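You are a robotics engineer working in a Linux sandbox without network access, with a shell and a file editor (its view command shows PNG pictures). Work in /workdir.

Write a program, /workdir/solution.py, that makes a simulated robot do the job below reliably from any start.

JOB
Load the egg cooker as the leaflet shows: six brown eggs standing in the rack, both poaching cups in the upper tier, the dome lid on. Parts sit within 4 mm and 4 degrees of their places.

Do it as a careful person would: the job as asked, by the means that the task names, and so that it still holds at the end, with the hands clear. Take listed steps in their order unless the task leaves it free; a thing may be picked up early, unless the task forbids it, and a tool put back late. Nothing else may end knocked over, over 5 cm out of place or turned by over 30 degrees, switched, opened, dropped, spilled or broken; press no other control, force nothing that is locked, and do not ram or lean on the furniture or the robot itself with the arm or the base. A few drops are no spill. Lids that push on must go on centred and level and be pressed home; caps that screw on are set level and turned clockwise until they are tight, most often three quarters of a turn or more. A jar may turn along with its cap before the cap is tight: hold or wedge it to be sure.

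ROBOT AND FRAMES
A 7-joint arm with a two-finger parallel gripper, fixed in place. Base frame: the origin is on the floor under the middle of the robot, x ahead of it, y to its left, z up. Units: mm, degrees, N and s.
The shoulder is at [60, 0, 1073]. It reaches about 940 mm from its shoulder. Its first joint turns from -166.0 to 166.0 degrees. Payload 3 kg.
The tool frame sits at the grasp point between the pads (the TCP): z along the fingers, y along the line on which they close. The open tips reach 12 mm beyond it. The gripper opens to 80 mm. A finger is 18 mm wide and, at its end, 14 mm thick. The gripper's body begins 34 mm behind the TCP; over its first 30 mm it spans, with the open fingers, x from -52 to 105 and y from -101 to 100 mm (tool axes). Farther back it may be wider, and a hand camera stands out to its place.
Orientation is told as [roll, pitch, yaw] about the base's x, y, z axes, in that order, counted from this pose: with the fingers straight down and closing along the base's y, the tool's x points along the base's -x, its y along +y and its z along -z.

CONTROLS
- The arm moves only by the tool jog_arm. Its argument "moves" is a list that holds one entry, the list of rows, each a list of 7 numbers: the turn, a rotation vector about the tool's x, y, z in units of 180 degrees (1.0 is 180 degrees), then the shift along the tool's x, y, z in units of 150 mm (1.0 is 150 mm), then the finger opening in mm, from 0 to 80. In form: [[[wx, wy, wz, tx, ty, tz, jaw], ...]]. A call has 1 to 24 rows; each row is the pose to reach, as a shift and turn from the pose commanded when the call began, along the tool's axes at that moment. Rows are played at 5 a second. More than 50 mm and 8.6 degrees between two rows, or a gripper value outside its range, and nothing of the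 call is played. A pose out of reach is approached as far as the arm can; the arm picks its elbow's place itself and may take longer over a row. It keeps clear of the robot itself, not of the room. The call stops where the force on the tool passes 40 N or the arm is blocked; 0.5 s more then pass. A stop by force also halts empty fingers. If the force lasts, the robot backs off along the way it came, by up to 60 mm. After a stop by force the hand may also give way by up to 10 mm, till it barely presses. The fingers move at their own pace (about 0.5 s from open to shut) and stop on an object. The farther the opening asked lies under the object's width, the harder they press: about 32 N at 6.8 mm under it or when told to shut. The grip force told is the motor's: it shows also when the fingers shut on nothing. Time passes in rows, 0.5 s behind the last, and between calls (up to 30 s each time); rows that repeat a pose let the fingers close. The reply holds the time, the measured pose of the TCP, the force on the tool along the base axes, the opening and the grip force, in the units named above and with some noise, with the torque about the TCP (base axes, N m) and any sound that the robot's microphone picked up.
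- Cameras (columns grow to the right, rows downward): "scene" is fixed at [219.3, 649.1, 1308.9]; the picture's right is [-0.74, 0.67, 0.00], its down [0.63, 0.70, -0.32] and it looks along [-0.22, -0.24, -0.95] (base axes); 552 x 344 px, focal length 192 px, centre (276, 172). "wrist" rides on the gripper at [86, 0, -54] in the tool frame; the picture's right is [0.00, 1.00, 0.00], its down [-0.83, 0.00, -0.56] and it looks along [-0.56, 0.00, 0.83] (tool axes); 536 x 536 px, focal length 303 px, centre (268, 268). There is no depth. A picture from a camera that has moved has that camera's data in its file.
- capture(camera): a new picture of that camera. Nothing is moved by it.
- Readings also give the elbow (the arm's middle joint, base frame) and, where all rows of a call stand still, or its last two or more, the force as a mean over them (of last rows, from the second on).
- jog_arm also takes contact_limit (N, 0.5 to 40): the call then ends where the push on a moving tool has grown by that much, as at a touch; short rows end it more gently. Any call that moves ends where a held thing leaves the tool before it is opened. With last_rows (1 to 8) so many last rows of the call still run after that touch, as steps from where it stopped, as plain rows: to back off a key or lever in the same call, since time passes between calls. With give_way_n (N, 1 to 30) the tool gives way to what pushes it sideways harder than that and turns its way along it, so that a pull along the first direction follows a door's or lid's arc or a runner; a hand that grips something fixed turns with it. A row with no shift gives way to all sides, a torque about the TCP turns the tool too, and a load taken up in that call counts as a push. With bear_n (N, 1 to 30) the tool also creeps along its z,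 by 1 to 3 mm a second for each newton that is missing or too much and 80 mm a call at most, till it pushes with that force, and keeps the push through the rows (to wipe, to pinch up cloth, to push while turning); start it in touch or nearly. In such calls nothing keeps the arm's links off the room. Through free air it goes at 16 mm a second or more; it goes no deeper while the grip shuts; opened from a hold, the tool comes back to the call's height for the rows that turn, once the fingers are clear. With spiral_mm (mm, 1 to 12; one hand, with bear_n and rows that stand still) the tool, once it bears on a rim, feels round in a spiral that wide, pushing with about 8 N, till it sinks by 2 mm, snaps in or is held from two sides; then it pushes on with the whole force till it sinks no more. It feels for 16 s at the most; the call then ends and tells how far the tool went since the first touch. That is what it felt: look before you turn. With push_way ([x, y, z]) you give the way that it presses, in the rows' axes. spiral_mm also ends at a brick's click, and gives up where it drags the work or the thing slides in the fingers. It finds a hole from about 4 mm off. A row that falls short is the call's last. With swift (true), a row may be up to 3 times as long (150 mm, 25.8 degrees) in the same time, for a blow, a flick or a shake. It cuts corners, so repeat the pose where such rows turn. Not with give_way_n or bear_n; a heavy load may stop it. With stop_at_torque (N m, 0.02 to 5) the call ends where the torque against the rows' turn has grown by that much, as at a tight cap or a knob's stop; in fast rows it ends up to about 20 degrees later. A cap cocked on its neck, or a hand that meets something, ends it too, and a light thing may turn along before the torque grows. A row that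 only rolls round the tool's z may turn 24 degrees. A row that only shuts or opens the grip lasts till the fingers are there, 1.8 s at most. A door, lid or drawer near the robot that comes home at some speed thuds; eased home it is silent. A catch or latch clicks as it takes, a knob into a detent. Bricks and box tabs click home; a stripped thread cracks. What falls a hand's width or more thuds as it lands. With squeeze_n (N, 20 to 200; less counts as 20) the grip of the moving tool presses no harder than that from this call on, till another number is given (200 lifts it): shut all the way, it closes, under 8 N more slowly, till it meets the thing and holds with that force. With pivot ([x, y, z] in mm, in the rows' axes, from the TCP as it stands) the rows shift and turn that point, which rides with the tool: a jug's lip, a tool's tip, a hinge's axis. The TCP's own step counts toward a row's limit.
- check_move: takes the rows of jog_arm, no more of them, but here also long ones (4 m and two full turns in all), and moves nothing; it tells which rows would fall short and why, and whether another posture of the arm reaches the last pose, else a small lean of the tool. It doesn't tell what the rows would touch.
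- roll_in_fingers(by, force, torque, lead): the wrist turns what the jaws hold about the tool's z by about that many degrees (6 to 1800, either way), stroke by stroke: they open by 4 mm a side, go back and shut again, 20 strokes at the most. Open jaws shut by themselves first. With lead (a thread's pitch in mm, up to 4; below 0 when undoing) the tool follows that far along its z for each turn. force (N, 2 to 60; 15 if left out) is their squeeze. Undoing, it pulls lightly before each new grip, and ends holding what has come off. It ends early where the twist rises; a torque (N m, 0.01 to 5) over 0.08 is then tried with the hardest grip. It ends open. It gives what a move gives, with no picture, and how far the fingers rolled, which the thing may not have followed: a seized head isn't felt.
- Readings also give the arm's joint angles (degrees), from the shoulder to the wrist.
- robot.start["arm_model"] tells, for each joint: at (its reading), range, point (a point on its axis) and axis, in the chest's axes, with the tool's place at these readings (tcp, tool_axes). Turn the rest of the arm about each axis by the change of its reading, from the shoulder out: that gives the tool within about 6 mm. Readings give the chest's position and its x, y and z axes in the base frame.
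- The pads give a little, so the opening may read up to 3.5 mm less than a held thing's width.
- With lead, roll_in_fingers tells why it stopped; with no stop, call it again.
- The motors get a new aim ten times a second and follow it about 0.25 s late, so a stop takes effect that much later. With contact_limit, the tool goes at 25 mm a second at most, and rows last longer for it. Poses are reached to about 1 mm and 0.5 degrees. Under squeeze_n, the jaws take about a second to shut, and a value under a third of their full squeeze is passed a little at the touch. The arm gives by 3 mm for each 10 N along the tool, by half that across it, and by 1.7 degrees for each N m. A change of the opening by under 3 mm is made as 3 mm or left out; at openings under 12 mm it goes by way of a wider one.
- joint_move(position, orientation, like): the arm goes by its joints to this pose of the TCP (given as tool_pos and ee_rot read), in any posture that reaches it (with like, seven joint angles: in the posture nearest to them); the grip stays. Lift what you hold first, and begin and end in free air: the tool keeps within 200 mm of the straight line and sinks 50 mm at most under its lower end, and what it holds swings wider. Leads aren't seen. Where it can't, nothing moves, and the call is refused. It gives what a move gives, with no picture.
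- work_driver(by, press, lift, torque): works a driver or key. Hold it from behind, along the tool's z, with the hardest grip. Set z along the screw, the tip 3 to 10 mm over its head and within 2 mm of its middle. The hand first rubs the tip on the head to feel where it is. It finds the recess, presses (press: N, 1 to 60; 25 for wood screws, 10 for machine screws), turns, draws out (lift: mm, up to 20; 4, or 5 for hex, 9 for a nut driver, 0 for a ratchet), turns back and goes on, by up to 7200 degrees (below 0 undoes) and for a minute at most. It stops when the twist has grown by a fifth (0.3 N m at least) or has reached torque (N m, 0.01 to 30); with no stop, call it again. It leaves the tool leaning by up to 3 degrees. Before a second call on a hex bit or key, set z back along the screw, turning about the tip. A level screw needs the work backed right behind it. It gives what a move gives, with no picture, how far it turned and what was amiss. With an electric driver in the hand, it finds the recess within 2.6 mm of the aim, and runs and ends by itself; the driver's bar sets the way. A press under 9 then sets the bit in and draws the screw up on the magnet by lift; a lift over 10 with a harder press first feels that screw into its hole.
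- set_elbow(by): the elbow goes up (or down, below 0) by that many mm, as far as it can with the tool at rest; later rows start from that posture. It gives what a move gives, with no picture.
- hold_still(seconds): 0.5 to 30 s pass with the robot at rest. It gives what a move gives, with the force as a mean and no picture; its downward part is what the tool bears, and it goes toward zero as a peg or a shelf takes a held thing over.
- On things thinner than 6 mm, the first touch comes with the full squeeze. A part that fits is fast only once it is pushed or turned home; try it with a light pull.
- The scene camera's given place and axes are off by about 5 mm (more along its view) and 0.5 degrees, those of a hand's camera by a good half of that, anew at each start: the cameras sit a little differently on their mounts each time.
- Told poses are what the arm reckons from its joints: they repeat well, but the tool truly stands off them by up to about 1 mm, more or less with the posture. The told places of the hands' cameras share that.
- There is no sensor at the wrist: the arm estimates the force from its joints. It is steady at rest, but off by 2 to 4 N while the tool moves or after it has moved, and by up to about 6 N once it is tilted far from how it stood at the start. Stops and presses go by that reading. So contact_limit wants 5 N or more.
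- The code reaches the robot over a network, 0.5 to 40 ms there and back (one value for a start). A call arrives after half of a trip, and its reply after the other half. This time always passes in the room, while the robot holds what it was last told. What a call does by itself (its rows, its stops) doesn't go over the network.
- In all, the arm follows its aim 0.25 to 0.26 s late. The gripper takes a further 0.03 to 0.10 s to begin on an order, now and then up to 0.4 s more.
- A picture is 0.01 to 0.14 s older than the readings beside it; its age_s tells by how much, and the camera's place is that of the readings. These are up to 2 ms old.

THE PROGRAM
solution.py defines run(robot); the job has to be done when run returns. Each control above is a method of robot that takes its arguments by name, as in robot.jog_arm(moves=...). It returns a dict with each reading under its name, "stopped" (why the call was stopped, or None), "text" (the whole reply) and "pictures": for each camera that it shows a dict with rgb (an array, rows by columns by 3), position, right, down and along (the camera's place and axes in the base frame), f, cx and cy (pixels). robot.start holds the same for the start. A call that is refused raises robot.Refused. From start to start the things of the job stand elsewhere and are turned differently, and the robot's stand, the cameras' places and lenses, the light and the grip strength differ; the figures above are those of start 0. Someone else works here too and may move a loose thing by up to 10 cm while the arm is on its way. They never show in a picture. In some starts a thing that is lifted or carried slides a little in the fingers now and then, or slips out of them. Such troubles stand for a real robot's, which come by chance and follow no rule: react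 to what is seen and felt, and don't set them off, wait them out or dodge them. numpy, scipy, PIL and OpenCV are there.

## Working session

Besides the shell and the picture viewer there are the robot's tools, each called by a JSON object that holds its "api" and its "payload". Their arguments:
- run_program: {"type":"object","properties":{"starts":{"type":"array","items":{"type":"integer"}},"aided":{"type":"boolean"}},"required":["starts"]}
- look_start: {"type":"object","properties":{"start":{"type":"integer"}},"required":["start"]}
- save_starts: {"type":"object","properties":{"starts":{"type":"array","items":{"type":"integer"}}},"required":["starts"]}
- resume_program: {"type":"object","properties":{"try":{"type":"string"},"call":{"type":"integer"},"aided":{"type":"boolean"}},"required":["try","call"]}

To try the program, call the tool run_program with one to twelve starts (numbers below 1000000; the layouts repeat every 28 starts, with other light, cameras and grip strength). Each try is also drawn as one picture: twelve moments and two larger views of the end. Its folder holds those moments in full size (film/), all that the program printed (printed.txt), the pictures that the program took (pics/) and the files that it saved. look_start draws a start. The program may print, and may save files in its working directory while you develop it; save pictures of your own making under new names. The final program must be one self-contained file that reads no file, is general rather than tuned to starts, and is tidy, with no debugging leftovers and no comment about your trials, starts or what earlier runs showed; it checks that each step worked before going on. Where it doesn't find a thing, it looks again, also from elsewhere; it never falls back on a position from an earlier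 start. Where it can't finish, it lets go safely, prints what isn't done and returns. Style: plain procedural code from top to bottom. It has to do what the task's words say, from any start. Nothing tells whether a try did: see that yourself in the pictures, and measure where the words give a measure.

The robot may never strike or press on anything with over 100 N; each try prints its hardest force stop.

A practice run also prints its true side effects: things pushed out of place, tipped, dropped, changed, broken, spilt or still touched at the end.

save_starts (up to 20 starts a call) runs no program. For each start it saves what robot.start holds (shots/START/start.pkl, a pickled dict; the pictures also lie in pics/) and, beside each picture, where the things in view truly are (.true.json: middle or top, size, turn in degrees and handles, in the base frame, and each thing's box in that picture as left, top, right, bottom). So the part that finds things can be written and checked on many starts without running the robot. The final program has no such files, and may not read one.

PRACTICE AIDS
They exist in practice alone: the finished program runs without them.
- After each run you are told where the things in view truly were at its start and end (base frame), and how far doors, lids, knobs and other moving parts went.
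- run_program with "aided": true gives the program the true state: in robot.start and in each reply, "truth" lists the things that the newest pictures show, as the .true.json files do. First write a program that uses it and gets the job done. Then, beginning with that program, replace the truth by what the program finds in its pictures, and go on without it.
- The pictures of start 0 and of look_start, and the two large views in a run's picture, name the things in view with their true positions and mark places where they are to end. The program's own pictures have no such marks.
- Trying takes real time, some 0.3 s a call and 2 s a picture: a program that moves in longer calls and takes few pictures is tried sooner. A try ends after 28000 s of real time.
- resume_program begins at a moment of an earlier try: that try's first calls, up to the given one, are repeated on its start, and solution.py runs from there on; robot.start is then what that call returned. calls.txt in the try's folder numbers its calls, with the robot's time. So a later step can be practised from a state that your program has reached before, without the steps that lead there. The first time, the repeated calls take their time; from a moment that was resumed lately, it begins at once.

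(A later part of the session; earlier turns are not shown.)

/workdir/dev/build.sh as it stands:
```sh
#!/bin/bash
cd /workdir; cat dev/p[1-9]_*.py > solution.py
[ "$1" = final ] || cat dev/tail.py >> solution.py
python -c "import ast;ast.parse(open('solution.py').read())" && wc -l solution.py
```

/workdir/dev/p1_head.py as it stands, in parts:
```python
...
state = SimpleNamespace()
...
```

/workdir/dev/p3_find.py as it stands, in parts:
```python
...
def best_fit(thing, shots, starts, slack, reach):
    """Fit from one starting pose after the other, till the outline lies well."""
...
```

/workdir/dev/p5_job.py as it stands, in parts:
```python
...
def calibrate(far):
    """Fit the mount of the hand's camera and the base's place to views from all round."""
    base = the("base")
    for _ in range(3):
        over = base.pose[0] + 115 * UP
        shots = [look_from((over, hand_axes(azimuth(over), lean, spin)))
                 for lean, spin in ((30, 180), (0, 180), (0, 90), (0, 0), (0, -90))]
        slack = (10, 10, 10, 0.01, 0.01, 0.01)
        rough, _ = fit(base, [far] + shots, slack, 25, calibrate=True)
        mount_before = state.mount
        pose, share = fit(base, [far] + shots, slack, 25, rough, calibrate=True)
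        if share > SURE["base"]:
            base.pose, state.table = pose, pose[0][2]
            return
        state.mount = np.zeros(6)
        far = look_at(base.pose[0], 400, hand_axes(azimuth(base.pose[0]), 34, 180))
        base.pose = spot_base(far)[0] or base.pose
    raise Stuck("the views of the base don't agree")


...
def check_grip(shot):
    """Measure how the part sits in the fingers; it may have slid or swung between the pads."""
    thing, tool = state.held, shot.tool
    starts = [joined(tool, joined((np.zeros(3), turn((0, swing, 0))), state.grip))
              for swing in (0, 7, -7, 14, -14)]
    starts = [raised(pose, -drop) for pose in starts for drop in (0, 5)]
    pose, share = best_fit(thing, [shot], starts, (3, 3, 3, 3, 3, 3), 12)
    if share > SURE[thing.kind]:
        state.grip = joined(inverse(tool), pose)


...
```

```bash
cd /workdir && python - <<'EOF'
p='dev/p5_job.py'; s=open(p).read()
s=s.replace('''    pose, share = best_fit(thing, [shot], starts, (3, 3, 3, 3, 3, 3), 12)
''','''    slack = (3, 3, 3, 3, 3, 3)
    if thing.kind == "egg":
        starts, slack = starts[:2], (0.1, 0.1, 3, 0.05, 0.05, 1)
    pose, share = best_fit(thing, [shot], starts, slack, 12)
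''')
s=s.replace("        mount_before = state.mount\n","")
open(p,'w').write(s)
EOF
dev/build.sh
```

```text
984 solution.py
```

{"api": "run_program", "payload": {"starts": [0,1,2,3], "aided": true}}

```text
start 0: the program ran to its end; ended at 576 s after 278 calls; force stops 0; side effects: none; picture: runs/011_start0/film.png
truly, at the start (base frame, mm): egg cooker base middle [404.0, 612.0, 770.0], turned -44.0 degrees; egg rack middle [274.0, 855.0, 773.0], turned -28.0 degrees; brown egg middle [85.0, 726.0, 783.0], turned -41.0 degrees; brown egg middle [132.0, 686.0, 783.0], turned -41.0 degrees; brown egg middle [180.0, 646.0, 783.0], turned -41.0 degrees; brown egg middle [124.0, 773.0, 783.0], turned -41.0 degrees; brown egg middle [172.0, 733.0, 783.0], turned -41.0 degrees; brown egg middle [219.0, 694.0, 783.0], turned -41.0 degrees; upper tier middle [497.0, 385.0, 801.0], turned -27.0 degrees; poaching cup middle [588.0, 252.0, 762.0], turned -47.0 degrees; poaching cup middle [661.0, 320.0, 762.0], turned -47.0 degrees; dome lid middle [648.0, 528.0, 789.0], turned -47.0 degrees; pink egg holder middle [152.0, 710.0, 756.0], turned -40.0 degrees
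truly, at the end (base frame, mm): egg cooker base middle [404.0, 612.0, 770.0], turned -44.0 degrees; egg rack middle [405.0, 613.0, 809.0], turned -44.0 degrees; upper tier middle [404.0, 613.0, 845.0], turned -44.0 degrees; poaching cup middle [436.0, 582.0, 860.0], turned 17.0 degrees; poaching cup middle [373.0, 643.0, 860.0], turned 8.0 degrees; dome lid middle [405.0, 615.0, 903.0], turned -28.0 degrees; grey cutting board middle [216.0, 786.0, 744.0], turned -40.0 degrees; pink egg holder middle [152.0, 711.0, 756.0], turned -40.0 degrees; black cutting board middle [611.0, 417.0, 744.0], turned -47.0 degrees; egg cooker leaflet middle [683.0, 862.0, 873.0], turned -42.0 degrees
The egg cooker is loaded.

start 1: the program ran to its end; ended at 631 s after 307 calls; force stops 0; side effects: none; picture: runs/011_start1/film.png
truly, at the start (base frame, mm): egg cooker base middle [361.0, 582.0, 770.0], turned -42.0 degrees; egg rack middle [283.0, 850.0, 773.0], turned -34.0 degrees; brown egg middle [81.0, 742.0, 783.0], turned -47.0 degrees; brown egg middle [124.0, 697.0, 783.0], turned -47.0 degrees; brown egg middle [167.0, 653.0, 783.0], turned -47.0 degrees; brown egg middle [126.0, 785.0, 783.0], turned -47.0 degrees; brown egg middle [169.0, 740.0, 783.0], turned -47.0 degrees; brown egg middle [212.0, 696.0, 783.0], turned -47.0 degrees; upper tier middle [485.0, 383.0, 801.0], turned -28.0 degrees; poaching cup middle [574.0, 247.0, 762.0], turned -48.0 degrees; poaching cup middle [648.0, 314.0, 762.0], turned -48.0 degrees; dome lid middle [640.0, 522.0, 789.0], turned -48.0 degrees; pink egg holder middle [146.0, 719.0, 756.0], turned -46.0 degrees
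truly, at the end (base frame, mm): egg cooker base middle [361.0, 582.0, 770.0], turned -42.0 degrees; egg rack middle [359.0, 583.0, 809.0], turned -43.0 degrees; upper tier middle [360.0, 584.0, 845.0], turned -41.0 degrees; poaching cup middle [393.0, 555.0, 860.0], turned 12.0 degrees; poaching cup middle [328.0, 613.0, 860.0], turned 15.0 degrees; dome lid middle [360.0, 586.0, 903.0], turned -24.0 degrees; pink egg holder middle [147.0, 721.0, 756.0], turned -46.0 degrees; grey cutting board middle [218.0, 788.0, 744.0], turned -46.0 degrees; black cutting board middle [600.0, 412.0, 744.0], turned -48.0 degrees
The egg cooker is loaded.

start 2: the program ran to its end; ended at 569 s after 277 calls; force stops 0; side effects: none; picture: runs/011_start2/film.png
truly, at the start (base frame, mm): egg cooker base middle [408.0, 613.0, 770.0], turned -38.0 degrees; egg rack middle [274.0, 834.0, 773.0], turned -35.0 degrees; brown egg middle [71.0, 728.0, 783.0], turned -47.0 degrees; brown egg middle [114.0, 683.0, 783.0], turned -48.0 degrees; brown egg middle [156.0, 637.0, 783.0], turned -48.0 degrees; brown egg middle [116.0, 770.0, 783.0], turned -47.0 degrees; brown egg middle [159.0, 725.0, 783.0], turned -47.0 degrees; brown egg middle [201.0, 680.0, 783.0], turned -47.0 degrees; upper tier middle [510.0, 365.0, 801.0], turned -22.0 degrees; poaching cup middle [612.0, 239.0, 762.0], turned -42.0 degrees; poaching cup middle [679.0, 313.0, 762.0], turned -42.0 degrees; dome lid middle [650.0, 519.0, 789.0], turned -42.0 degrees; black cutting board middle [621.0, 406.0, 744.0], turned -42.0 degrees
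truly, at the end (base frame, mm): egg cooker base middle [408.0, 613.0, 770.0], turned -38.0 degrees; egg rack middle [409.0, 614.0, 809.0], turned -39.0 degrees; upper tier middle [409.0, 615.0, 845.0], turned -39.0 degrees; poaching cup middle [443.0, 588.0, 860.0], turned 24.0 degrees; poaching cup middle [376.0, 643.0, 860.0], turned 21.0 degrees; dome lid middle [409.0, 616.0, 903.0], turned -22.0 degrees; grey cutting board middle [209.0, 772.0, 744.0], turned -47.0 degrees; egg cooker leaflet middle [558.0, 920.0, 873.0], turned -40.0 degrees; pink egg holder middle [137.0, 706.0, 756.0], turned -46.0 degrees; black cutting board middle [621.0, 406.0, 744.0], turned -42.0 degrees
The egg cooker is loaded.

start 3: the program ran to its end; ended at 181 s after 94 calls; force stops 0; side effects: cooker egg2 is still touched; picture: runs/011_start3/film.png
truly, at the start (base frame, mm): egg cooker base middle [378.0, 590.0, 770.0], turned -44.0 degrees; egg rack middle [297.0, 855.0, 773.0], turned -34.0 degrees; brown egg middle [95.0, 747.0, 783.0], turned -47.0 degrees; brown egg middle [138.0, 702.0, 783.0], turned -47.0 degrees; brown egg middle [181.0, 657.0, 783.0], turned -47.0 degrees; brown egg middle [140.0, 790.0, 783.0], turned -47.0 degrees; brown egg middle [183.0, 745.0, 783.0], turned -47.0 degrees; brown egg middle [226.0, 700.0, 783.0], turned -47.0 degrees; upper tier middle [508.0, 357.0, 801.0], turned -19.0 degrees; poaching cup middle [618.0, 237.0, 762.0], turned -39.0 degrees; poaching cup middle [680.0, 315.0, 762.0], turned -39.0 degrees; dome lid middle [638.0, 519.0, 789.0], turned -39.0 degrees; pink egg holder middle [161.0, 723.0, 756.0], turned -46.0 degrees
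truly, at the end (base frame, mm): egg cooker base middle [378.0, 590.0, 770.0], turned -44.0 degrees; egg rack middle [379.0, 592.0, 809.0], turned -45.0 degrees; brown egg middle [95.0, 747.0, 783.0], turned -46.0 degrees; brown egg middle [139.0, 703.0, 783.0], turned -46.0 degrees; brown egg middle [394.0, 643.0, 890.0], turned -79.0 degrees; brown egg middle [139.0, 790.0, 783.0], turned -47.0 degrees; brown egg middle [183.0, 746.0, 783.0], turned -46.0 degrees; brown egg middle [429.0, 606.0, 807.0], turned 152.0 degrees; upper tier middle [508.0, 357.0, 801.0], turned -19.0 degrees; poaching cup middle [618.0, 237.0, 762.0], turned -39.0 degrees; poaching cup middle [680.0, 315.0, 762.0], turned -39.0 degrees; dome lid middle [638.0, 519.0, 789.0], turned -39.0 degrees; grey cutting board middle [233.0, 792.0, 744.0], turned -46.0 degrees; pink egg holder middle [161.0, 725.0, 756.0], turned -45.0 degrees; egg cooker leaflet middle [649.0, 871.0, 873.0], turned -44.0 degrees; black cutting board middle [617.0, 404.0, 744.0], turned -39.0 degrees
Stopped: the egg doesn't go into its seat. Not done: egg, egg, egg, egg, egg, tier, cup, cup, lid.
```

```bash
cd /workdir; cat runs/011_start0/log.txt | cut -c1-170 | sed -n '2,200p'; cat runs/011_start3/log.txt | cut -c1-170 | tail -22
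```

```text
  41.5 #8 calib [ 0.45 -0.65 -7.07  0.11  0.   -0.11] [403.7 612.3 739.9] yaw -0.0 tilt(0.0 0.0) ERR (-0.3 0.3 -0.1) yaw 44.0 truetilt 0
  48.7 #10 lamp [403.7 612.3 739.9] yaw -44.4 tilt(0.0 0.0) ERR (-0.3 0.3 -0.1) yaw -0.4 truetilt 0
  59.7 #12 study rack 0 (75, 34) [274.1 855.1 748.5] yaw 32.0 tilt(0.2 -0.2) ERR (0.2 -0.0 1.0) yaw -0.0 truetilt 0 share 0.98 
  64.2 #12   lower -0.3 [ 0.1  0.4 -0.3] [0.4, -0.2, 0.4] spin 179
  71.0 #13   grip rack [-18.7   0.   27.3] [403.7 612.0 812.0] yaw 15.7 tilt(-0.1 0.1) ERR (-0.3 0.1 -0.5) yaw -0.3 truetilt 0 share 0.87 gap 11.3
  71.0 #13   support True [403.9 612.6 739.9] yaw -44.4 tilt(-0.0 0.0) ERR (-0.1 0.6 -0.1) yaw -0.4 truetilt 0
  74.8 #13   lower 0.2 [0.4 0.4 0.2] [0.2, 1.0, -1.5] spin 178
  86.8 #15 study rack 0 (60, 34) [404.7 613.1 784.6] yaw 15.8 tilt(-0.0 -0.0) ERR (-0.4 0.1 1.1) yaw -0.2 truetilt 0 share 0.76 MISFIT 1.1 0.2
  95.6 #17 study egg 0 (280, 0) [219.4 693.7 783.2] yaw 0.0 tilt(0.4 0.7) ERR (0.4 -0.3 0.2) yaw - truetilt 2 share 0.97 
  99.7 #17   lower 0.1 [ 0.1 -0.2  0.1] [0.6, 1.2, 1.5] spin 23
 109.2 #18   grip egg [-0.3 -0.2  1.1] [455.1 627.3 832.4] yaw -83.0 tilt(-0.2 -0.2) ERR (0.1 0.3 0.4) yaw - truetilt 1 share 0.84 gap 39.4
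 109.2 #18   support True [404.7 612.9 784.4] yaw 15.8 tilt(-0.0 -0.0) ERR (-0.3 -0.1 0.9) yaw -0.2 truetilt 0
 112.7 #18   lower -0.3 [-0.   0.1 -0.3] [0.9, 0.3, 1.8] spin -41
 124.8 #20 study egg 0 (200, 0) [455.2 627.6 807.7] yaw -83.0 tilt(2.7 -0.8) ERR (0.2 0.6 0.7) yaw - truetilt 1 share 0.79 MISFIT 0.8 2.8
 129.2 #20   lower 0.5 [0.3 0.4 0.5] [0.1, 0.6, 1.4] spin -38
 134.1 #21   grip egg [ 0.2 -0.1  1.2] [454.9 627.4 832.0] yaw -86.2 tilt(-0.0 -0.0) ERR (-0.1 0.4 0.0) yaw - truetilt 2 share 0.85 gap 39.4
 134.1 #21   support True [404.9 613.7 784.3] yaw 16.0 tilt(-0.0 -0.0) ERR (-0.1 0.6 0.8) yaw -0.0 truetilt 0
 137.7 #21   lower -0.4 [ 0.1 -0.3 -0.4] [0.1, 0.5, 1.4] spin -41
 149.8 #23 study egg 0 (200, 0) [454.8 627.8 807.6] yaw -86.1 tilt(-0.4 -1.5) ERR (0.8 0.8 0.6) yaw - truetilt 2 share 0.85 MISFIT 0.3 1.6
 164.1 #25 study egg 60 (305, 0) [179.2 646.4 783.3] yaw -0.0 tilt(0.9 1.4) ERR (0.2 0.4 0.3) yaw - truetilt 2 share 1.00 
 168.4 #25   lower -0.3 [ 0.2  0.  -0.3] [-0.5, 0.4, 1.1] spin 45
 175.7 #26   grip egg [0.5 0.3 0.7] [418.0 664.0 831.8] yaw -31.9 tilt(-0.2 0.0) ERR (-0.0 -0.0 0.8) yaw - truetilt 2 share 0.48 gap 39.2
 175.7 #26   support True [405.2 613.6 784.3] yaw 16.0 tilt(-0.0 -0.0) ERR (0.2 0.6 0.8) yaw 0.0 truetilt 0
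 179.2 #26   lower -0.0 [-0.5  0.1 -0. ] [0.3, 1.4, 0.9] spin 31
 191.5 #28 study egg 60 (275, 0) [417.9 664.1 807.6] yaw -31.9 tilt(-0.1 -0.2) ERR (-0.1 0.1 0.6) yaw - truetilt 2 share 0.90 MISFIT 0.4 0.2
 199.6 #30 study egg 120 (10, 0) [171.6 734.0 782.8] yaw -0.0 tilt(1.1 2.0) ERR (-0.4 1.0 -0.2) yaw - truetilt 2 share 0.96 
 203.9 #30   lower 0.0 [ 0.3 -0.2  0. ] [0.9, 0.6, 0.0] spin 109
 211.4 #31   grip egg [-0.3 -0.3  0.8] [368.3 649.8 832.0] yaw -34.9 tilt(0.1 -0.0) ERR (0.3 0.8 -0.0) yaw - truetilt 1 share 0.75 gap 39.6
 211.4 #31   support True [404.7 614.1 784.2] yaw 15.6 tilt(-0.0 -0.0) ERR (-0.3 0.0 0.7) yaw -0.4 truetilt 0
 215.1 #31   lower -0.6 [-0.1  0.  -0.6] [-0.7, 0.7, 0.4] spin 90
 227.4 #33 study egg 120 (335, 0) [367.5 650.4 807.6] yaw -35.4 tilt(0.5 0.9) ERR (0.5 0.4 0.6) yaw - truetilt 1 share 0.91 MISFIT 0.4 1.0
 238.0 #35 study egg 180 (310, 0) [132.1 686.7 783.1] yaw -0.0 tilt(0.7 2.0) ERR (0.1 0.7 0.1) yaw - truetilt 2 share 0.95 
 242.2 #35   lower 0.2 [0.6 0.2 0.2] [0.5, 0.2, 1.3] spin 46
 252.1 #36   grip egg [-0.3  0.3  1. ] [355.2 599.9 831.8] yaw -98.2 tilt(-0.1 -0.2) ERR (0.2 0.9 -0.2) yaw - truetilt 1 share 0.70 gap 39.8
 252.1 #36   support True [404.6 613.9 784.2] yaw 15.5 tilt(-0.0 -0.0) ERR (-0.4 -0.1 0.7) yaw 0.5 truetilt 0
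 255.7 #36   lower -0.1 [ 0.1  0.3 -0.1] [-0.5, 0.1, 1.0] spin -32
 268.2 #38 study egg 180 (215, 0) [354.3 600.0 807.4] yaw -98.7 tilt(-1.1 -1.1) ERR (0.3 -0.0 0.4) yaw - truetilt 1 share 0.92 MISFIT 0.3 1.5
 277.4 #40 study egg 240 (30, 0) [123.8 774.3 783.0] yaw 0.0 tilt(1.0 2.2) ERR (-0.2 0.3 0.0) yaw - truetilt 2 share 0.97 
 281.7 #40   lower -0.4 [-0.2 -0.1 -0.4] [0.6, 1.6, 0.6] spin 125
 292.0 #41   grip egg [0.1 0.1 0.7] [392.0 563.7 831.9] yaw -116.5 tilt(-0.0 -0.1) ERR (0.0 -0.3 -0.1) yaw - truetilt 1 share 0.82 gap 39.4
 292.0 #41   support True [404.9 613.6 784.2] yaw 15.3 tilt(-0.0 -0.0) ERR (-0.1 -0.4 0.7) yaw 0.3 truetilt 0
 295.5 #41   lower -0.4 [-0.2  0.2 -0.4] [-0.4, -0.3, 2.2] spin 34
 307.7 #43 study egg 240 (275, 0) [392.2 563.0 807.8] yaw -116.7 tilt(1.2 -2.4) ERR (0.2 0.0 0.8) yaw - truetilt 1 share 0.98 MISFIT 0.8 2.7
 312.1 #43   lower -0.4 [ 0.4 -0.6 -0.4] [0.4, 1.9, 1.1] spin 36
 317.1 #44   grip egg [-0.6  0.2  1.1] [391.9 562.6 831.7] yaw -119.5 tilt(-0.3 -0.0) ERR (-0.1 -0.4 0.7) yaw - truetilt 4 share 0.70 gap 39.4
 317.1 #44   support True [404.8 613.4 784.2] yaw 15.9 tilt(-0.0 -0.0) ERR (-0.2 0.4 0.7) yaw -0.1 truetilt 0
 320.7 #44   lower 0.3 [-0.1  0.2  0.3] [0.8, 0.8, 0.4] spin 33
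 332.9 #46 study egg 240 (275, 0) [392.5 563.5 808.1] yaw -119.0 tilt(0.6 0.2) ERR (0.5 0.5 1.1) yaw - truetilt 3 share 0.96 MISFIT 1.2 0.7
 341.6 #48 study egg 300 (315, 0) [84.3 727.1 782.7] yaw 0.0 tilt(2.3 1.3) ERR (0.3 0.1 -0.3) yaw - truetilt 2 share 0.86 
 346.1 #48   lower 0.2 [ 0.3 -0.3  0.2] [1.4, 0.9, 1.1] spin 47
 354.6 #49   grip egg [-0.4  0.4  5.1] [442.2 577.0 832.5] yaw 70.0 tilt(0.0 0.0) ERR (0.2 -0.0 -0.5) yaw - truetilt 2 share 0.63 gap 40.0
 354.6 #49   support True [404.9 613.4 784.1] yaw 15.9 tilt(-0.0 -0.0) ERR (-0.1 0.3 0.6) yaw -0.1 truetilt 0
 358.2 #49   lower 0.1 [ 0.1 -0.6  0.1] [1.0, 0.1, 0.2] spin 149
 370.3 #51 study egg 300 (205, 0) [442.8 576.9 807.2] yaw 70.0 tilt(0.3 -3.3) ERR (-0.2 0.9 0.2) yaw - truetilt 3 share 0.95 MISFIT 0.6 3.3
 374.7 #51   lower -0.4 [-0.1 -0.1 -0.4] [0.2, 0.8, 0.6] spin -31
 379.8 #52   grip egg [-0.2  0.2  6.2] [441.7 576.8 830.8] yaw 70.0 tilt(0.1 -0.0) ERR (0.7 0.8 -1.2) yaw - truetilt 1 share 0.51 gap 40.1
 379.8 #52   support True [405.2 613.3 784.1] yaw 15.9 tilt(-0.0 -0.0) ERR (0.2 0.3 0.6) yaw -0.1 truetilt 0
 383.2 #52   lower -0.9 [ 0.2  0.2 -0.9] [1.1, 0.0, 1.5] spin -31
 395.4 #54 study egg 300 (25, 0) [442.4 577.2 807.3] yaw 70.0 tilt(2.2 1.3) ERR (0.4 0.2 0.3) yaw - truetilt 0 share 0.94 MISFIT 0.3 2.6
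 400.0 #55 study tier 0 None [496.6 385.8 741.3] yaw 153.2 tilt(-0.6 -0.2) ERR (-1.0 0.6 -6.2) yaw 0.2 truetilt 0 share 0.94 
 413.0 #57 survey ['tier'] [('tier', [498.0, 386.0, 749.0])]
 423.7 #59 study tier 0 (40, 34) [496.9 385.9 747.7] yaw 153.3 tilt(-0.1 -0.2) ERR (-0.2 0.7 0.2) yaw 0.3 truetilt 0 share 0.93 
 428.2 #59   lower -0.0 [ 0.5 -0.4 -0. ] [1.2, -0.6, -0.3] spin 179
 435.1 #60   grip tier [-51.9   0.1  78.1] [404.3 612.1 851.2] yaw 135.8 tilt(-0.7 -0.3) ERR (0.6 0.8 -0.3) yaw -0.2 truetilt 0 share 0.90 gap 11.7
 435.1 #60   support False [403.9 612.6 739.9] yaw -44.4 tilt(-0.0 0.0) ERR (-0.1 0.6 -0.1) yaw -0.4 truetilt 0
 440.1 #60   lower -0.8 [ 0.1  0.2 -0.8] [0.7, -0.7, -0.9] spin 142
 451.1 #62 study tier 0 (60, 34) [404.0 613.2 791.6] yaw 135.7 tilt(0.3 -0.3) ERR (0.2 -0.0 0.1) yaw -0.3 truetilt 0 share 0.86 MISFIT 0.7 0.4
 467.3 #64 study cup 0 (255, 0) [661.1 320.3 748.4] yaw 0.0 tilt(0.2 0.5) ERR (0.2 0.4 0.9) yaw - truetilt 0 share 1.00 
 471.3 #64   lower -0.0 [-0.1 -0.3 -0. ] [0.1, 0.9, 0.6] spin 47
 480.6 #65   grip cup [-1.3 -0.2 31. ] [371.9 644.9 879.7] yaw 54.4 tilt(0.0 -0.4) ERR (-1.1 0.8 -0.8) yaw - truetilt 1 share 0.88 gap 56.5
 480.6 #65   support True [403.7 613.4 791.6] yaw 135.7 tilt(0.3 -0.3) ERR (-0.1 0.1 0.1) yaw -0.3 truetilt 0
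 484.6 #65   lower -0.1 [ 0.2 -0.2 -0.1] [0.2, 0.7, 0.5] spin 66
 497.9 #67 study cup 0 (335, 0) [372.4 643.6 845.7] yaw 54.5 tilt(2.2 -1.0) ERR (-0.1 0.4 0.2) yaw - truetilt 0 share 0.93 MISFIT 0.5 2.4
 507.7 #69 study cup 180 (250, 0) [587.9 251.6 748.4] yaw -0.0 tilt(0.5 0.4) ERR (0.1 -0.3 0.9) yaw - truetilt 0 share 1.00 
 511.7 #69   lower -0.8 [ 0.2  0.  -0.8] [0.7, 0.1, 0.3] spin 45
 520.2 #70   grip cup [-2.2 -0.2 31. ] [433.7 584.5 879.2] yaw 63.7 tilt(0.9 -1.3) ERR (-1.1 1.2 -1.3) yaw - truetilt 1 share 0.82 gap 57.2
 520.2 #70   support False [403.7 613.4 791.6] yaw 135.7 tilt(0.3 -0.3) ERR (-0.1 0.1 0.1) yaw -0.3 truetilt 0
 524.2 #70   lower -0.9 [-0.1  0.2 -0.9] [0.4, 0.2, 1.0] spin 77
 536.1 #72 study cup 180 (300, 0) [436.1 581.2 846.6] yaw 63.7 tilt(0.3 2.0) ERR (0.1 -0.3 1.1) yaw - truetilt 0 share 0.93 MISFIT 2.0 2.1
 544.2 #74 study lid 0 (40, 25) [648.1 528.1 748.3] yaw -0.0 tilt(0.2 -0.0) ERR (0.2 0.1 0.3) yaw - truetilt 0 share 0.61 
 548.6 #74   lower -0.2 [-0.   1.5 -0.2] [0.7, -0.3, -1.5] spin 178
 556.2 #75   grip lid [-34.3   0.4  68.8] [402.0 613.5 909.5] yaw 18.6 tilt(-0.5 -0.8) ERR (-0.3 -1.0 -2.5) yaw - truetilt 0 share 0.79 gap 30.8
 556.2 #75   support True [404.1 612.9 791.6] yaw 135.8 tilt(0.3 -0.3) ERR (0.4 -0.3 0.1) yaw -0.2 truetilt 0
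 560.9 #75   lower -1.4 [-0.3  0.8 -1.4] [0.1, 0.8, -0.9] spin 178
 573.0 #77 study lid 0 (60, 25) [404.1 614.6 862.1] yaw 19.0 tilt(0.3 0.3) ERR (-0.6 -0.1 0.1) yaw - truetilt 0 share 0.57 MISFIT 1.8 0.4
 575.5 #77 end cpu 49
 130.0 #20 study egg 0 (15, 0) [428.9 606.4 807.0] yaw -161.6 tilt(1.6 1.0) ERR (-0.1 0.4 -0.0) yaw - truetilt 2 share 1.00 MISFIT 1.4 1.9
 142.2 #22 study egg 60 (305, 0) [181.3 658.0 783.6] yaw 0.0 tilt(0.8 2.2) ERR (0.3 -0.0 0.6) yaw - truetilt 2 share 0.99 
 146.7 #22   lower -0.7 [ 0.4  1.5 -0.7] [1.9, -0.8, 2.1] spin 45
 153.7 #23   grip egg [1.1 1.3 0.4] [391.9 643.3 832.0] yaw -32.6 tilt(-0.2 -0.1) ERR (-1.1 0.3 1.0) yaw - truetilt 2 share 0.38 gap 39.6
 153.7 #23   support True [378.9 592.0 784.2] yaw 15.6 tilt(-0.0 -0.0) ERR (-0.1 -0.0 0.7) yaw 0.6 truetilt 0
 156.9 #23   lower 3.2 [0.5 1.2 3.2] [2.9, -0.8, 2.4] spin 30
 158.0 #24   grip egg [1.1 1.3 0.4] [392.6 643.9 832.2] yaw -32.6 tilt(-0.2 0.0) ERR (-1.4 -0.1 0.2) yaw - truetilt 2 share 0.42 gap 39.6
 158.0 #24   support True [378.9 592.1 784.1] yaw 15.6 tilt(-0.0 -0.0) ERR (-0.1 0.1 0.6) yaw 0.6 truetilt 0
 161.3 #24   lower 3.2 [0.9 1.1 3.2] [1.4, -0.8, 1.9] spin 30
 162.4 #25   grip egg [1.1 1.3 0.4] [393.1 643.5 832.4] yaw -32.5 tilt(-0.2 0.0) ERR (-0.9 0.5 0.4) yaw - truetilt 2 share 0.40 gap 39.6
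 162.4 #25   support True [379.1 592.0 784.1] yaw 15.6 tilt(-0.0 -0.0) ERR (0.1 -0.0 0.6) yaw 0.6 truetilt 0
 165.6 #25   lower 3.4 [0.8 0.8 3.4] [2.1, -0.7, 2.7] spin 30
 166.7 #26   grip egg [1.1 1.3 0.4] [392.5 643.6 831.4] yaw -32.5 tilt(-0.2 0.0) ERR (-1.5 0.6 0.4) yaw - truetilt 2 share 0.36 gap 39.6
 166.7 #26   support True [378.8 592.1 784.0] yaw 15.6 tilt(-0.0 -0.0) ERR (-0.2 0.1 0.5) yaw 0.6 truetilt 0
 170.0 #26   lower 3.5 [1.  1.4 3.5] [0.0, 1.2, 3.1] spin 30
 171.1 #27   grip egg [1.1 1.3 0.4] [392.7 644.2 831.9] yaw -32.6 tilt(-0.2 0.0) ERR (-1.3 0.2 0.9) yaw - truetilt 2 share 0.37 gap 39.6
 171.1 #27   support True [379.0 592.2 784.0] yaw 15.6 tilt(-0.0 -0.0) ERR (0.0 0.2 0.5) yaw 0.6 truetilt 0
 174.3 #27   lower 3.5 [1.  1.4 3.5] [0.2, 0.4, 1.0] spin 30
 175.4 #28   grip egg [1.1 1.3 0.4] [392.9 643.7 831.7] yaw -32.5 tilt(-0.2 0.0) ERR (-1.1 -0.3 0.7) yaw - truetilt 2 share 0.38 gap 39.6
 175.4 #28   support True [379.0 592.0 783.9] yaw 15.6 tilt(-0.0 -0.0) ERR (-0.0 -0.0 0.4) yaw 0.6 truetilt 0
 178.6 #28   lower 3.4 [0.6 1.4 3.4] [-0.3, -0.8, 1.2] spin 30
 180.7 #28 end cpu 21
```

```bash
cd /workdir && ls dev runs && cat dev/p1_head.py dev/p2_vision.py
```

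```text
dev:
aided.py
build.sh
c005.npy
cal.py
cal2.py
fing.py
geo.py
lib.py
m.png
m2.png
mont.py
motion.py
ov0.png
ov1.png
ov2.png
overview.py
p1_head.py
p2_vision.py
p3_find.py
p4_move.py
p5_job.py
rings.py
short.py
side.py
t1.py
t10.py
t11.py
t12.py
t2.py
t3.py
t4.py
t5.py
t6.py
t7.py
t8.py
t9.py
tail.py

runs:
002_start1
004_start0
005_start0
006_start0
007_start1
007_start2
007_start3
007_start4
007_start5
007_start6
008_start2
009_start1
009_start2
009_start3
009_start4
010_start0
011_start0
011_start1
011_start2
011_start3
"""Load the egg cooker as its leaflet shows: rack, six eggs, upper tier, two cups, lid.

Units are mm, degrees and N. A pose is a pair (point, axes) in the base frame; a part's
origin is the middle of its foot, an egg's is its middle. Parts are found by laying their
known outlines on the pictures of the hand's camera, which is first calibrated on the cooker.
"""
from collections import namedtuple
from types import SimpleNamespace

import cv2
import numpy as np
from scipy.ndimage import map_coordinates, maximum_filter, uniform_filter1d
from scipy.optimize import least_squares, linear_sum_assignment
from scipy.spatial.transform import Rotation

UP = np.array([0.0, 0.0, 1.0])
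UPRIGHT = np.eye(3)
HAND_DOWN = np.diag([-1.0, 1.0, -1.0])
CAMERA_PLACE = np.array([86.2, 0.0, -54.2])
CAMERA_AXES = np.array([[0, 1, 0], [-0.8271, 0, -0.5621], [-0.5621, 0, 0.8271]]).T

# Round edges of the parts: distance from the axis, bearing, radius, height, whether it is the
# upper edge of its wall, and +1 for a rim or -1 for a hole.
EDGES = {
    "base": [(0, 0, 94.7, 60, True, 1), (0, 0, 74.9, 43.8, True, -1)],
    "rack": [(0, 0, 80, 4, True, 1)]
    + [(52, a, 16, 4, True, -1) for a in range(0, 360, 60)]
    + [(r, a, 3.5, 4, True, -1) for r in (24, 68) for a in range(30, 360, 60)],
    "tier": [(0, 0, 87.7, 71, True, 1)]
    + [(44, a, 25.5, 70, True, -1) for a in (0, 180)]
    + [(r, a + b, 3, 70, True, -1) for a in (90, 270)
       for r, b in ((40, 0), (62, 0), (56.5, 22.9), (56.5, -22.9))],
    "cup": [(0, 0, 29, 29, True, 1), (0, 0, 29, 15, False, 1)],
    "knob": [(0, 0, 15.9, 79.3, True, 1), (0, 0, 13.5, 58, False, 1)],
}
EDGES["lid"] = EDGES["knob"] + [(0, 0, 88.3, 5.5, True, 1), (0, 0, 88.3, 0, False, 1),
                                (0, 0, 85, 5.5, True, -1), (0, 0, 85, 0, False, -1)]
# The egg's radius and height from its tip down to its blunt end.
EGG_PROFILE = np.array([(20.8 * np.sin(a) * (1 - 0.15 * np.cos(a)), 28 * np.cos(a))
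                        for a in np.linspace(0, np.pi, 150)])
# The bulk of the parts as stacks of flat rings: height, inner radius, outer radius.
BULK = {
    "base": [(60, 88, 95), (52, 81.5, 95)],
    "rack": [(3, 0, 80)] + [(z, 0, 6) for z in range(11, 52, 8)],
    "tier": [(z, 86, 88) for z in (20, 40)] + [(68, 0, 88), (78, 84, 86)]
    + [(z, 0, 6) for z in range(75, 108, 8)],
    "cup": [(z, 0, 29) for z in (15, 22, 29)],
    "lid": [(30, 0, 88), (50, 0, 75), (58, 0, 50), (82, 0, 16)],
    "egg": [(z, 0, r) for r, z in EGG_PROFILE[6::12]],
}
REPEAT = {"rack": 60, "tier": 180}  # the turn after which a part looks the same
COUNT = {"rack": 1, "egg": 6, "tier": 1, "cup": 2, "lid": 1}
# The share of a part's outline that has to lie on edges for the part to count as seen.
SURE = {"base": 0.55, "rack": 0.5, "tier": 0.5, "cup": 0.5, "egg": 0.5, "lid": 0.3}
# How a part is handled: height of the grip over its origin, leans of the hand to choose from,
# opening outside and inside the cooker, width between the pads, squeeze, and the height over
# its seat at which it is checked before it goes in.
Grip = namedtuple("Grip", "height leans wide narrow width squeeze hover")
GRIPS = {
    "rack": Grip(33, (34, 42, 50), 50, 40, 11.5, 40, 28),
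    "egg": Grip(1, (0, 12, 24), 54, 47, 39.7, 20, 25),
    "tier": Grip(93, (34, 42), 50, 40, 11.5, 60, 60),
    "cup": Grip(30, (0, 12, 24), 76, 68, 57, 20, 35),
    "lid": Grip(75, (25, 35, 45), 60, 60, 31, 60, 50),
}
# Where a part belongs: on what, how far from its axis, how high over its origin.
SEATS = {"rack": ("base", 0, 44), "egg": ("rack", 52, 23), "tier": ("base", 0, 52),
         "cup": ("tier", 44, 54), "lid": ("tier", 0, 70)}

state = SimpleNamespace()


class Slipped(Exception):
    """The part is not between the fingers."""


class Stuck(Exception):
    """The job can't be carried on."""


# ---------------------------------------------------------------- geometry

def turn(vector):
    return Rotation.from_rotvec(vector, degrees=True).as_matrix()


def turn_of(axes):
    return Rotation.from_matrix(axes).as_rotvec(degrees=True)


def yawed(angle):
    return turn(UP * angle)


def heading(angle):
    angle = np.radians(angle)
    return np.stack([np.cos(angle), np.sin(angle), 0 * angle], -1)


def bearing(vector):
    return np.degrees(np.arctan2(vector[1], vector[0]))


def wrapped(angle, period=360):
    return (angle + period / 2) % period - period / 2


def apart(a, b):
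    return np.hypot(a[0] - b[0], a[1] - b[1])


def at_height(point, z):
    return np.array([point[0], point[1], z])


def raised(pose, height):
    return pose[0] + height * UP, pose[1]


def yaw_of(axes):
    return bearing((axes[0, 0] + axes[1, 1], axes[1, 0] - axes[0, 1]))


def tilt_of(axes):
    """The shortest turn that takes the upright to the z axis, as a rotation vector."""
    return unit(np.cross(UP, axes[:, 2])) * np.degrees(np.arccos(np.clip(axes[2, 2], -1, 1)))


def joined(a, b):
    return a[0] + a[1] @ b[0], a[1] @ b[1]


def inverse(pose):
    return -pose[1].T @ pose[0], pose[1].T


def unit(vectors):
    return vectors / (np.linalg.norm(vectors, axis=-1, keepdims=True) + 1e-9)


# ---------------------------------------------------------------- pictures

def make_shot(picture, tool=None, gap=None):
    """A picture with its camera; the hand's camera comes with the tool's pose and opening."""
    place = np.array(picture["position"], float)
    axes = np.array([picture["right"], picture["down"], picture["along"]], float).T
    if tool is not None:
        place = tool[0] + axes @ CAMERA_AXES.T @ CAMERA_PLACE
    shot = SimpleNamespace(
        rgb=cv2.GaussianBlur(picture["rgb"].astype(np.float32), (0, 0), 0.6), told=(place, axes),
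        focal=picture["f"], centre=np.array([picture["cx"], picture["cy"]]) - 0.5, tool=tool)
    shot.clear = np.zeros(shot.rgb.shape[:2], np.uint8)
    shot.clear[3:-3, 3:-3] = 1
    if tool is not None:
        hide_hand(shot, gap)
    return shot


def hide_hand(shot, gap):
    """Strike the fingers and the gripper's body out of a picture of the hand's camera."""
    blocks = [[(x, side * (gap / 2 + y), z) for x in (-10, 10) for y, z in section]
              for side in (-1, 1)
              for section in ([(-1.5, 13), (16, 13), (16, -7), (-1.5, -7)],
                              [(6, -2), (17, -2), (29, -20), (29, -45), (6, -45)])]
    blocks.append([(9, y, z) for y in (-90, 90) for z in (-32, -60)])
    place, axes = joined((CAMERA_PLACE, CAMERA_AXES), mount())
    for block in blocks:
        seen = (np.array(block) - place) @ axes
        corners = seen[:, :2] / seen[:, 2:] * shot.focal + shot.centre
        cv2.fillConvexPoly(shot.clear, cv2.convexHull(corners.astype(np.int32)), 0)


def mount():
    """How the hand's camera truly sits, relative to its told pose."""
    return state.mount[:3], turn(state.mount[3:])


def camera(shot):
    return shot.told if shot.tool is None else joined(shot.told, mount())


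def project(shot, points):
    eye, axes = camera(shot)
    seen = (points - eye) @ axes
    return seen[..., :2] / np.maximum(seen[..., 2:], 1) * shot.focal + shot.centre


def ground_point(shot, pixel, z):
    """Where the ray through a pixel is at height z."""
    eye, axes = camera(shot)
    ray = axes @ np.append((pixel - shot.centre) / shot.focal, 1)
    return eye + ray * (z - eye[2]) / min(ray[2], -0.1)


def sample(image, pixels):
    if image.ndim == 3:
        return np.stack([sample(image[..., k], pixels) for k in range(3)], -1)
    return map_coordinates(image, [pixels[..., 1], pixels[..., 0]], order=1, mode="nearest")


def tone(kind, rgb):
    """A measure that is higher on the part than around it, in light and in shadow."""
    red, green, blue = np.moveaxis(rgb, -1, 0)
    if kind in ("base", "knob", "lid"):
        return (green - red) / (green + red + 20) * (3 if kind == "lid" else 1)
    if kind in ("rack", "tier"):
        return 0.5 * np.log(rgb.min(-1) + 15)
    return (red - blue) / (red + blue + 20)


# ---------------------------------------------------------------- outlines and their fit

def egg_point(normals):
    """The points of the egg's shell that have these normals."""
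    flat = np.linalg.norm(normals[:, :2], axis=1)
    radius, height = EGG_PROFILE[(np.c_[flat, normals[:, 2]] @ EGG_PROFILE.T).argmax(1)].T
    return np.c_[unit(normals[:, :2]) * radius[:, None], height]


def outline(kind, pose, eye, holes=True):
    """Points of a part's outline seen from the eye, and the way out of the part at each."""
    eye = pose[1].T @ (eye - pose[0])
    if kind == "egg":
        toward = unit(eye)
        side = unit(np.cross(toward, (0.3, 0.1, 0.9)))
        around = heading(np.arange(0, 360, 3)) @ np.array([side, np.cross(toward, side), toward])
        normals = around
        for _ in range(3):
            sine = (egg_point(normals) * normals).sum(1, keepdims=True) / np.linalg.norm(eye)
            sine = np.minimum(sine, 0.9)
            normals = around * np.sqrt(1 - sine ** 2) + toward * sine
        return egg_point(normals), normals
    points, normals = [], []
    for offset, direction, radius, height, upper, side in EDGES[kind]:
        if offset and not holes:
            continue
        radial = heading(np.linspace(0, 360, int(10 + 1.6 * radius), endpoint=False))
        ring = offset * heading(direction) + radius * radial + height * UP
        wall_shows = side * (radial * unit(eye - ring)).sum(1)
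        keep = (wall_shows < (0.3 if kind == "base" and side < 0 else 0.12)) == upper
        across = unit(np.cross(ring - eye, np.cross(UP, radial)))
        across *= np.sign((across * radial).sum(1, keepdims=True)) * side
        points.append(ring[keep])
        normals.append(across[keep])
    return np.vstack(points), np.vstack(normals)


def hidden(thing, shot, points):
    """Which of a thing's points other things hide; an egg doesn't show against an egg either."""
    eye = camera(shot)[0]
    covered = np.zeros(len(points), bool)
    if thing.kind == "egg" and thing is not state.held:  # its foot is in the holder or the rack
        covered = points[:, 2] < thing.pose[0][2] - 16
    for other in state.things:
        if other is thing or other.kind == "lid" or (other.kind == thing.kind and not thing.known):
            continue
        place, axes = joined(shot.tool, state.grip) if other is state.held else other.pose
        start, ways = (eye - place) @ axes, (points - eye) @ axes
        depth = 3 if other.kind == thing.kind else 1
        for height, inner, outer in BULK[other.kind]:
            share = (height - start[2]) / (ways[:, 2] - 1e-6)
            radius = np.linalg.norm(start[:2] + share[:, None] * ways[:, :2], axis=1)
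            covered |= (share > 0) & (share < depth) & (radius > inner - 0.5) & (radius < outer + 1.5)
    return covered


def match_edges(thing, pose, shot, reach):
    """For each outline point in view: the picture's edge within reach (px) across the outline."""
    eye, axes = camera(shot)
    points, normals = outline(thing.kind, pose, eye)
    placed = pose[0] + points @ pose[1].T
    pixels = project(shot, placed)
    shown = (sample(shot.clear, pixels) > 0.5) & ~hidden(thing, shot, placed)
    points, pixels = points[shown], pixels[shown]
    across = unit((normals[shown] @ pose[1].T @ axes)[:, :2])
    steps = np.arange(-reach - 2.5, reach + 2.6, 0.25)
    colours = sample(shot.rgb, pixels[:, None] + steps[:, None] * across[:, None])
    if thing.kind == "lid" and len(points):  # its foot ring is faint behind the glass
        colours = uniform_filter1d(colours, 5, axis=0)
    level, steps = tone(thing.kind, colours), steps[4:-4]
    drop = level[:, :-8] - level[:, 8:]
    best = (drop * (np.abs(steps) <= reach) * (1 - 0.3 * np.abs(steps) / reach)).argmax(1)
    change = np.linalg.norm(colours[:, 2:-6] - colours[:, 6:-2], axis=-1)
    change *= np.abs(steps - steps[best, None]) <= 1.5
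    weight = np.maximum(change - 0.5 * change.max(1, keepdims=True), 0) + 1e-9
    found = drop[np.arange(len(best)), best] > 0.035
    edges = pixels + across * ((weight * steps).sum(1) / weight.sum(1))[:, None]
    return SimpleNamespace(shot=shot, points=points[found], edges=edges[found],
                           across=across[found], shown=len(points))


def fit(thing, shots, slack=(10, 10, 5, 2, 2, 5), reach=6, pose=None, calibrate=False):
    """Lay a thing's outline on the pictures' edges, starting from its pose or the one given.

    slack tells how far the pose may be off (shift and turn, base axes) and reach how far an
    edge is sought (px). With calibrate the mount of the hand's camera is fitted too. Returns the
    pose and the share of the outline in view that lies on an edge, in the worst picture.
    """
    pose = pose or thing.pose
    slack = np.r_[slack, 0.3, (4, 4, 8, 0.5, 0.5, 0.5) if calibrate else ()]
    slack[5] = slack[5] if thing.kind in REPEAT else 0.01
    change = np.zeros(len(slack))

    def changed(values):
        if calibrate:
            state.mount = values[7:].copy()
        return pose[0] + values[:3], turn(values[3:6]) @ pose[1]

    def misses(values):
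        point, axes = changed(values)
        return [((project(m.shot, point + m.points @ axes.T) - m.edges) * m.across).sum(1) + values[6]
                for m in matches]

    for width in (reach, reach, reach * 0.6, 3, 2, 2):
        matches = [match_edges(thing, changed(change), shot, max(width, 2)) for shot in shots]
        if sum(len(m.points) for m in matches) < 15:
            return pose, 0.0
        for _ in range(2):
            weight = 0.4 / np.hypot(max(width / 5, 0.4), np.concatenate(misses(change)))
            change = least_squares(lambda v: np.r_[np.concatenate(misses(v)) * weight, v / slack],
                                   change, x_scale=slack, max_nfev=3).x
    shares = [(np.abs(miss) < 1).sum() / max(m.shown, 25) for m, miss in zip(matches, misses(change))]
    return changed(change), min(shares)
```

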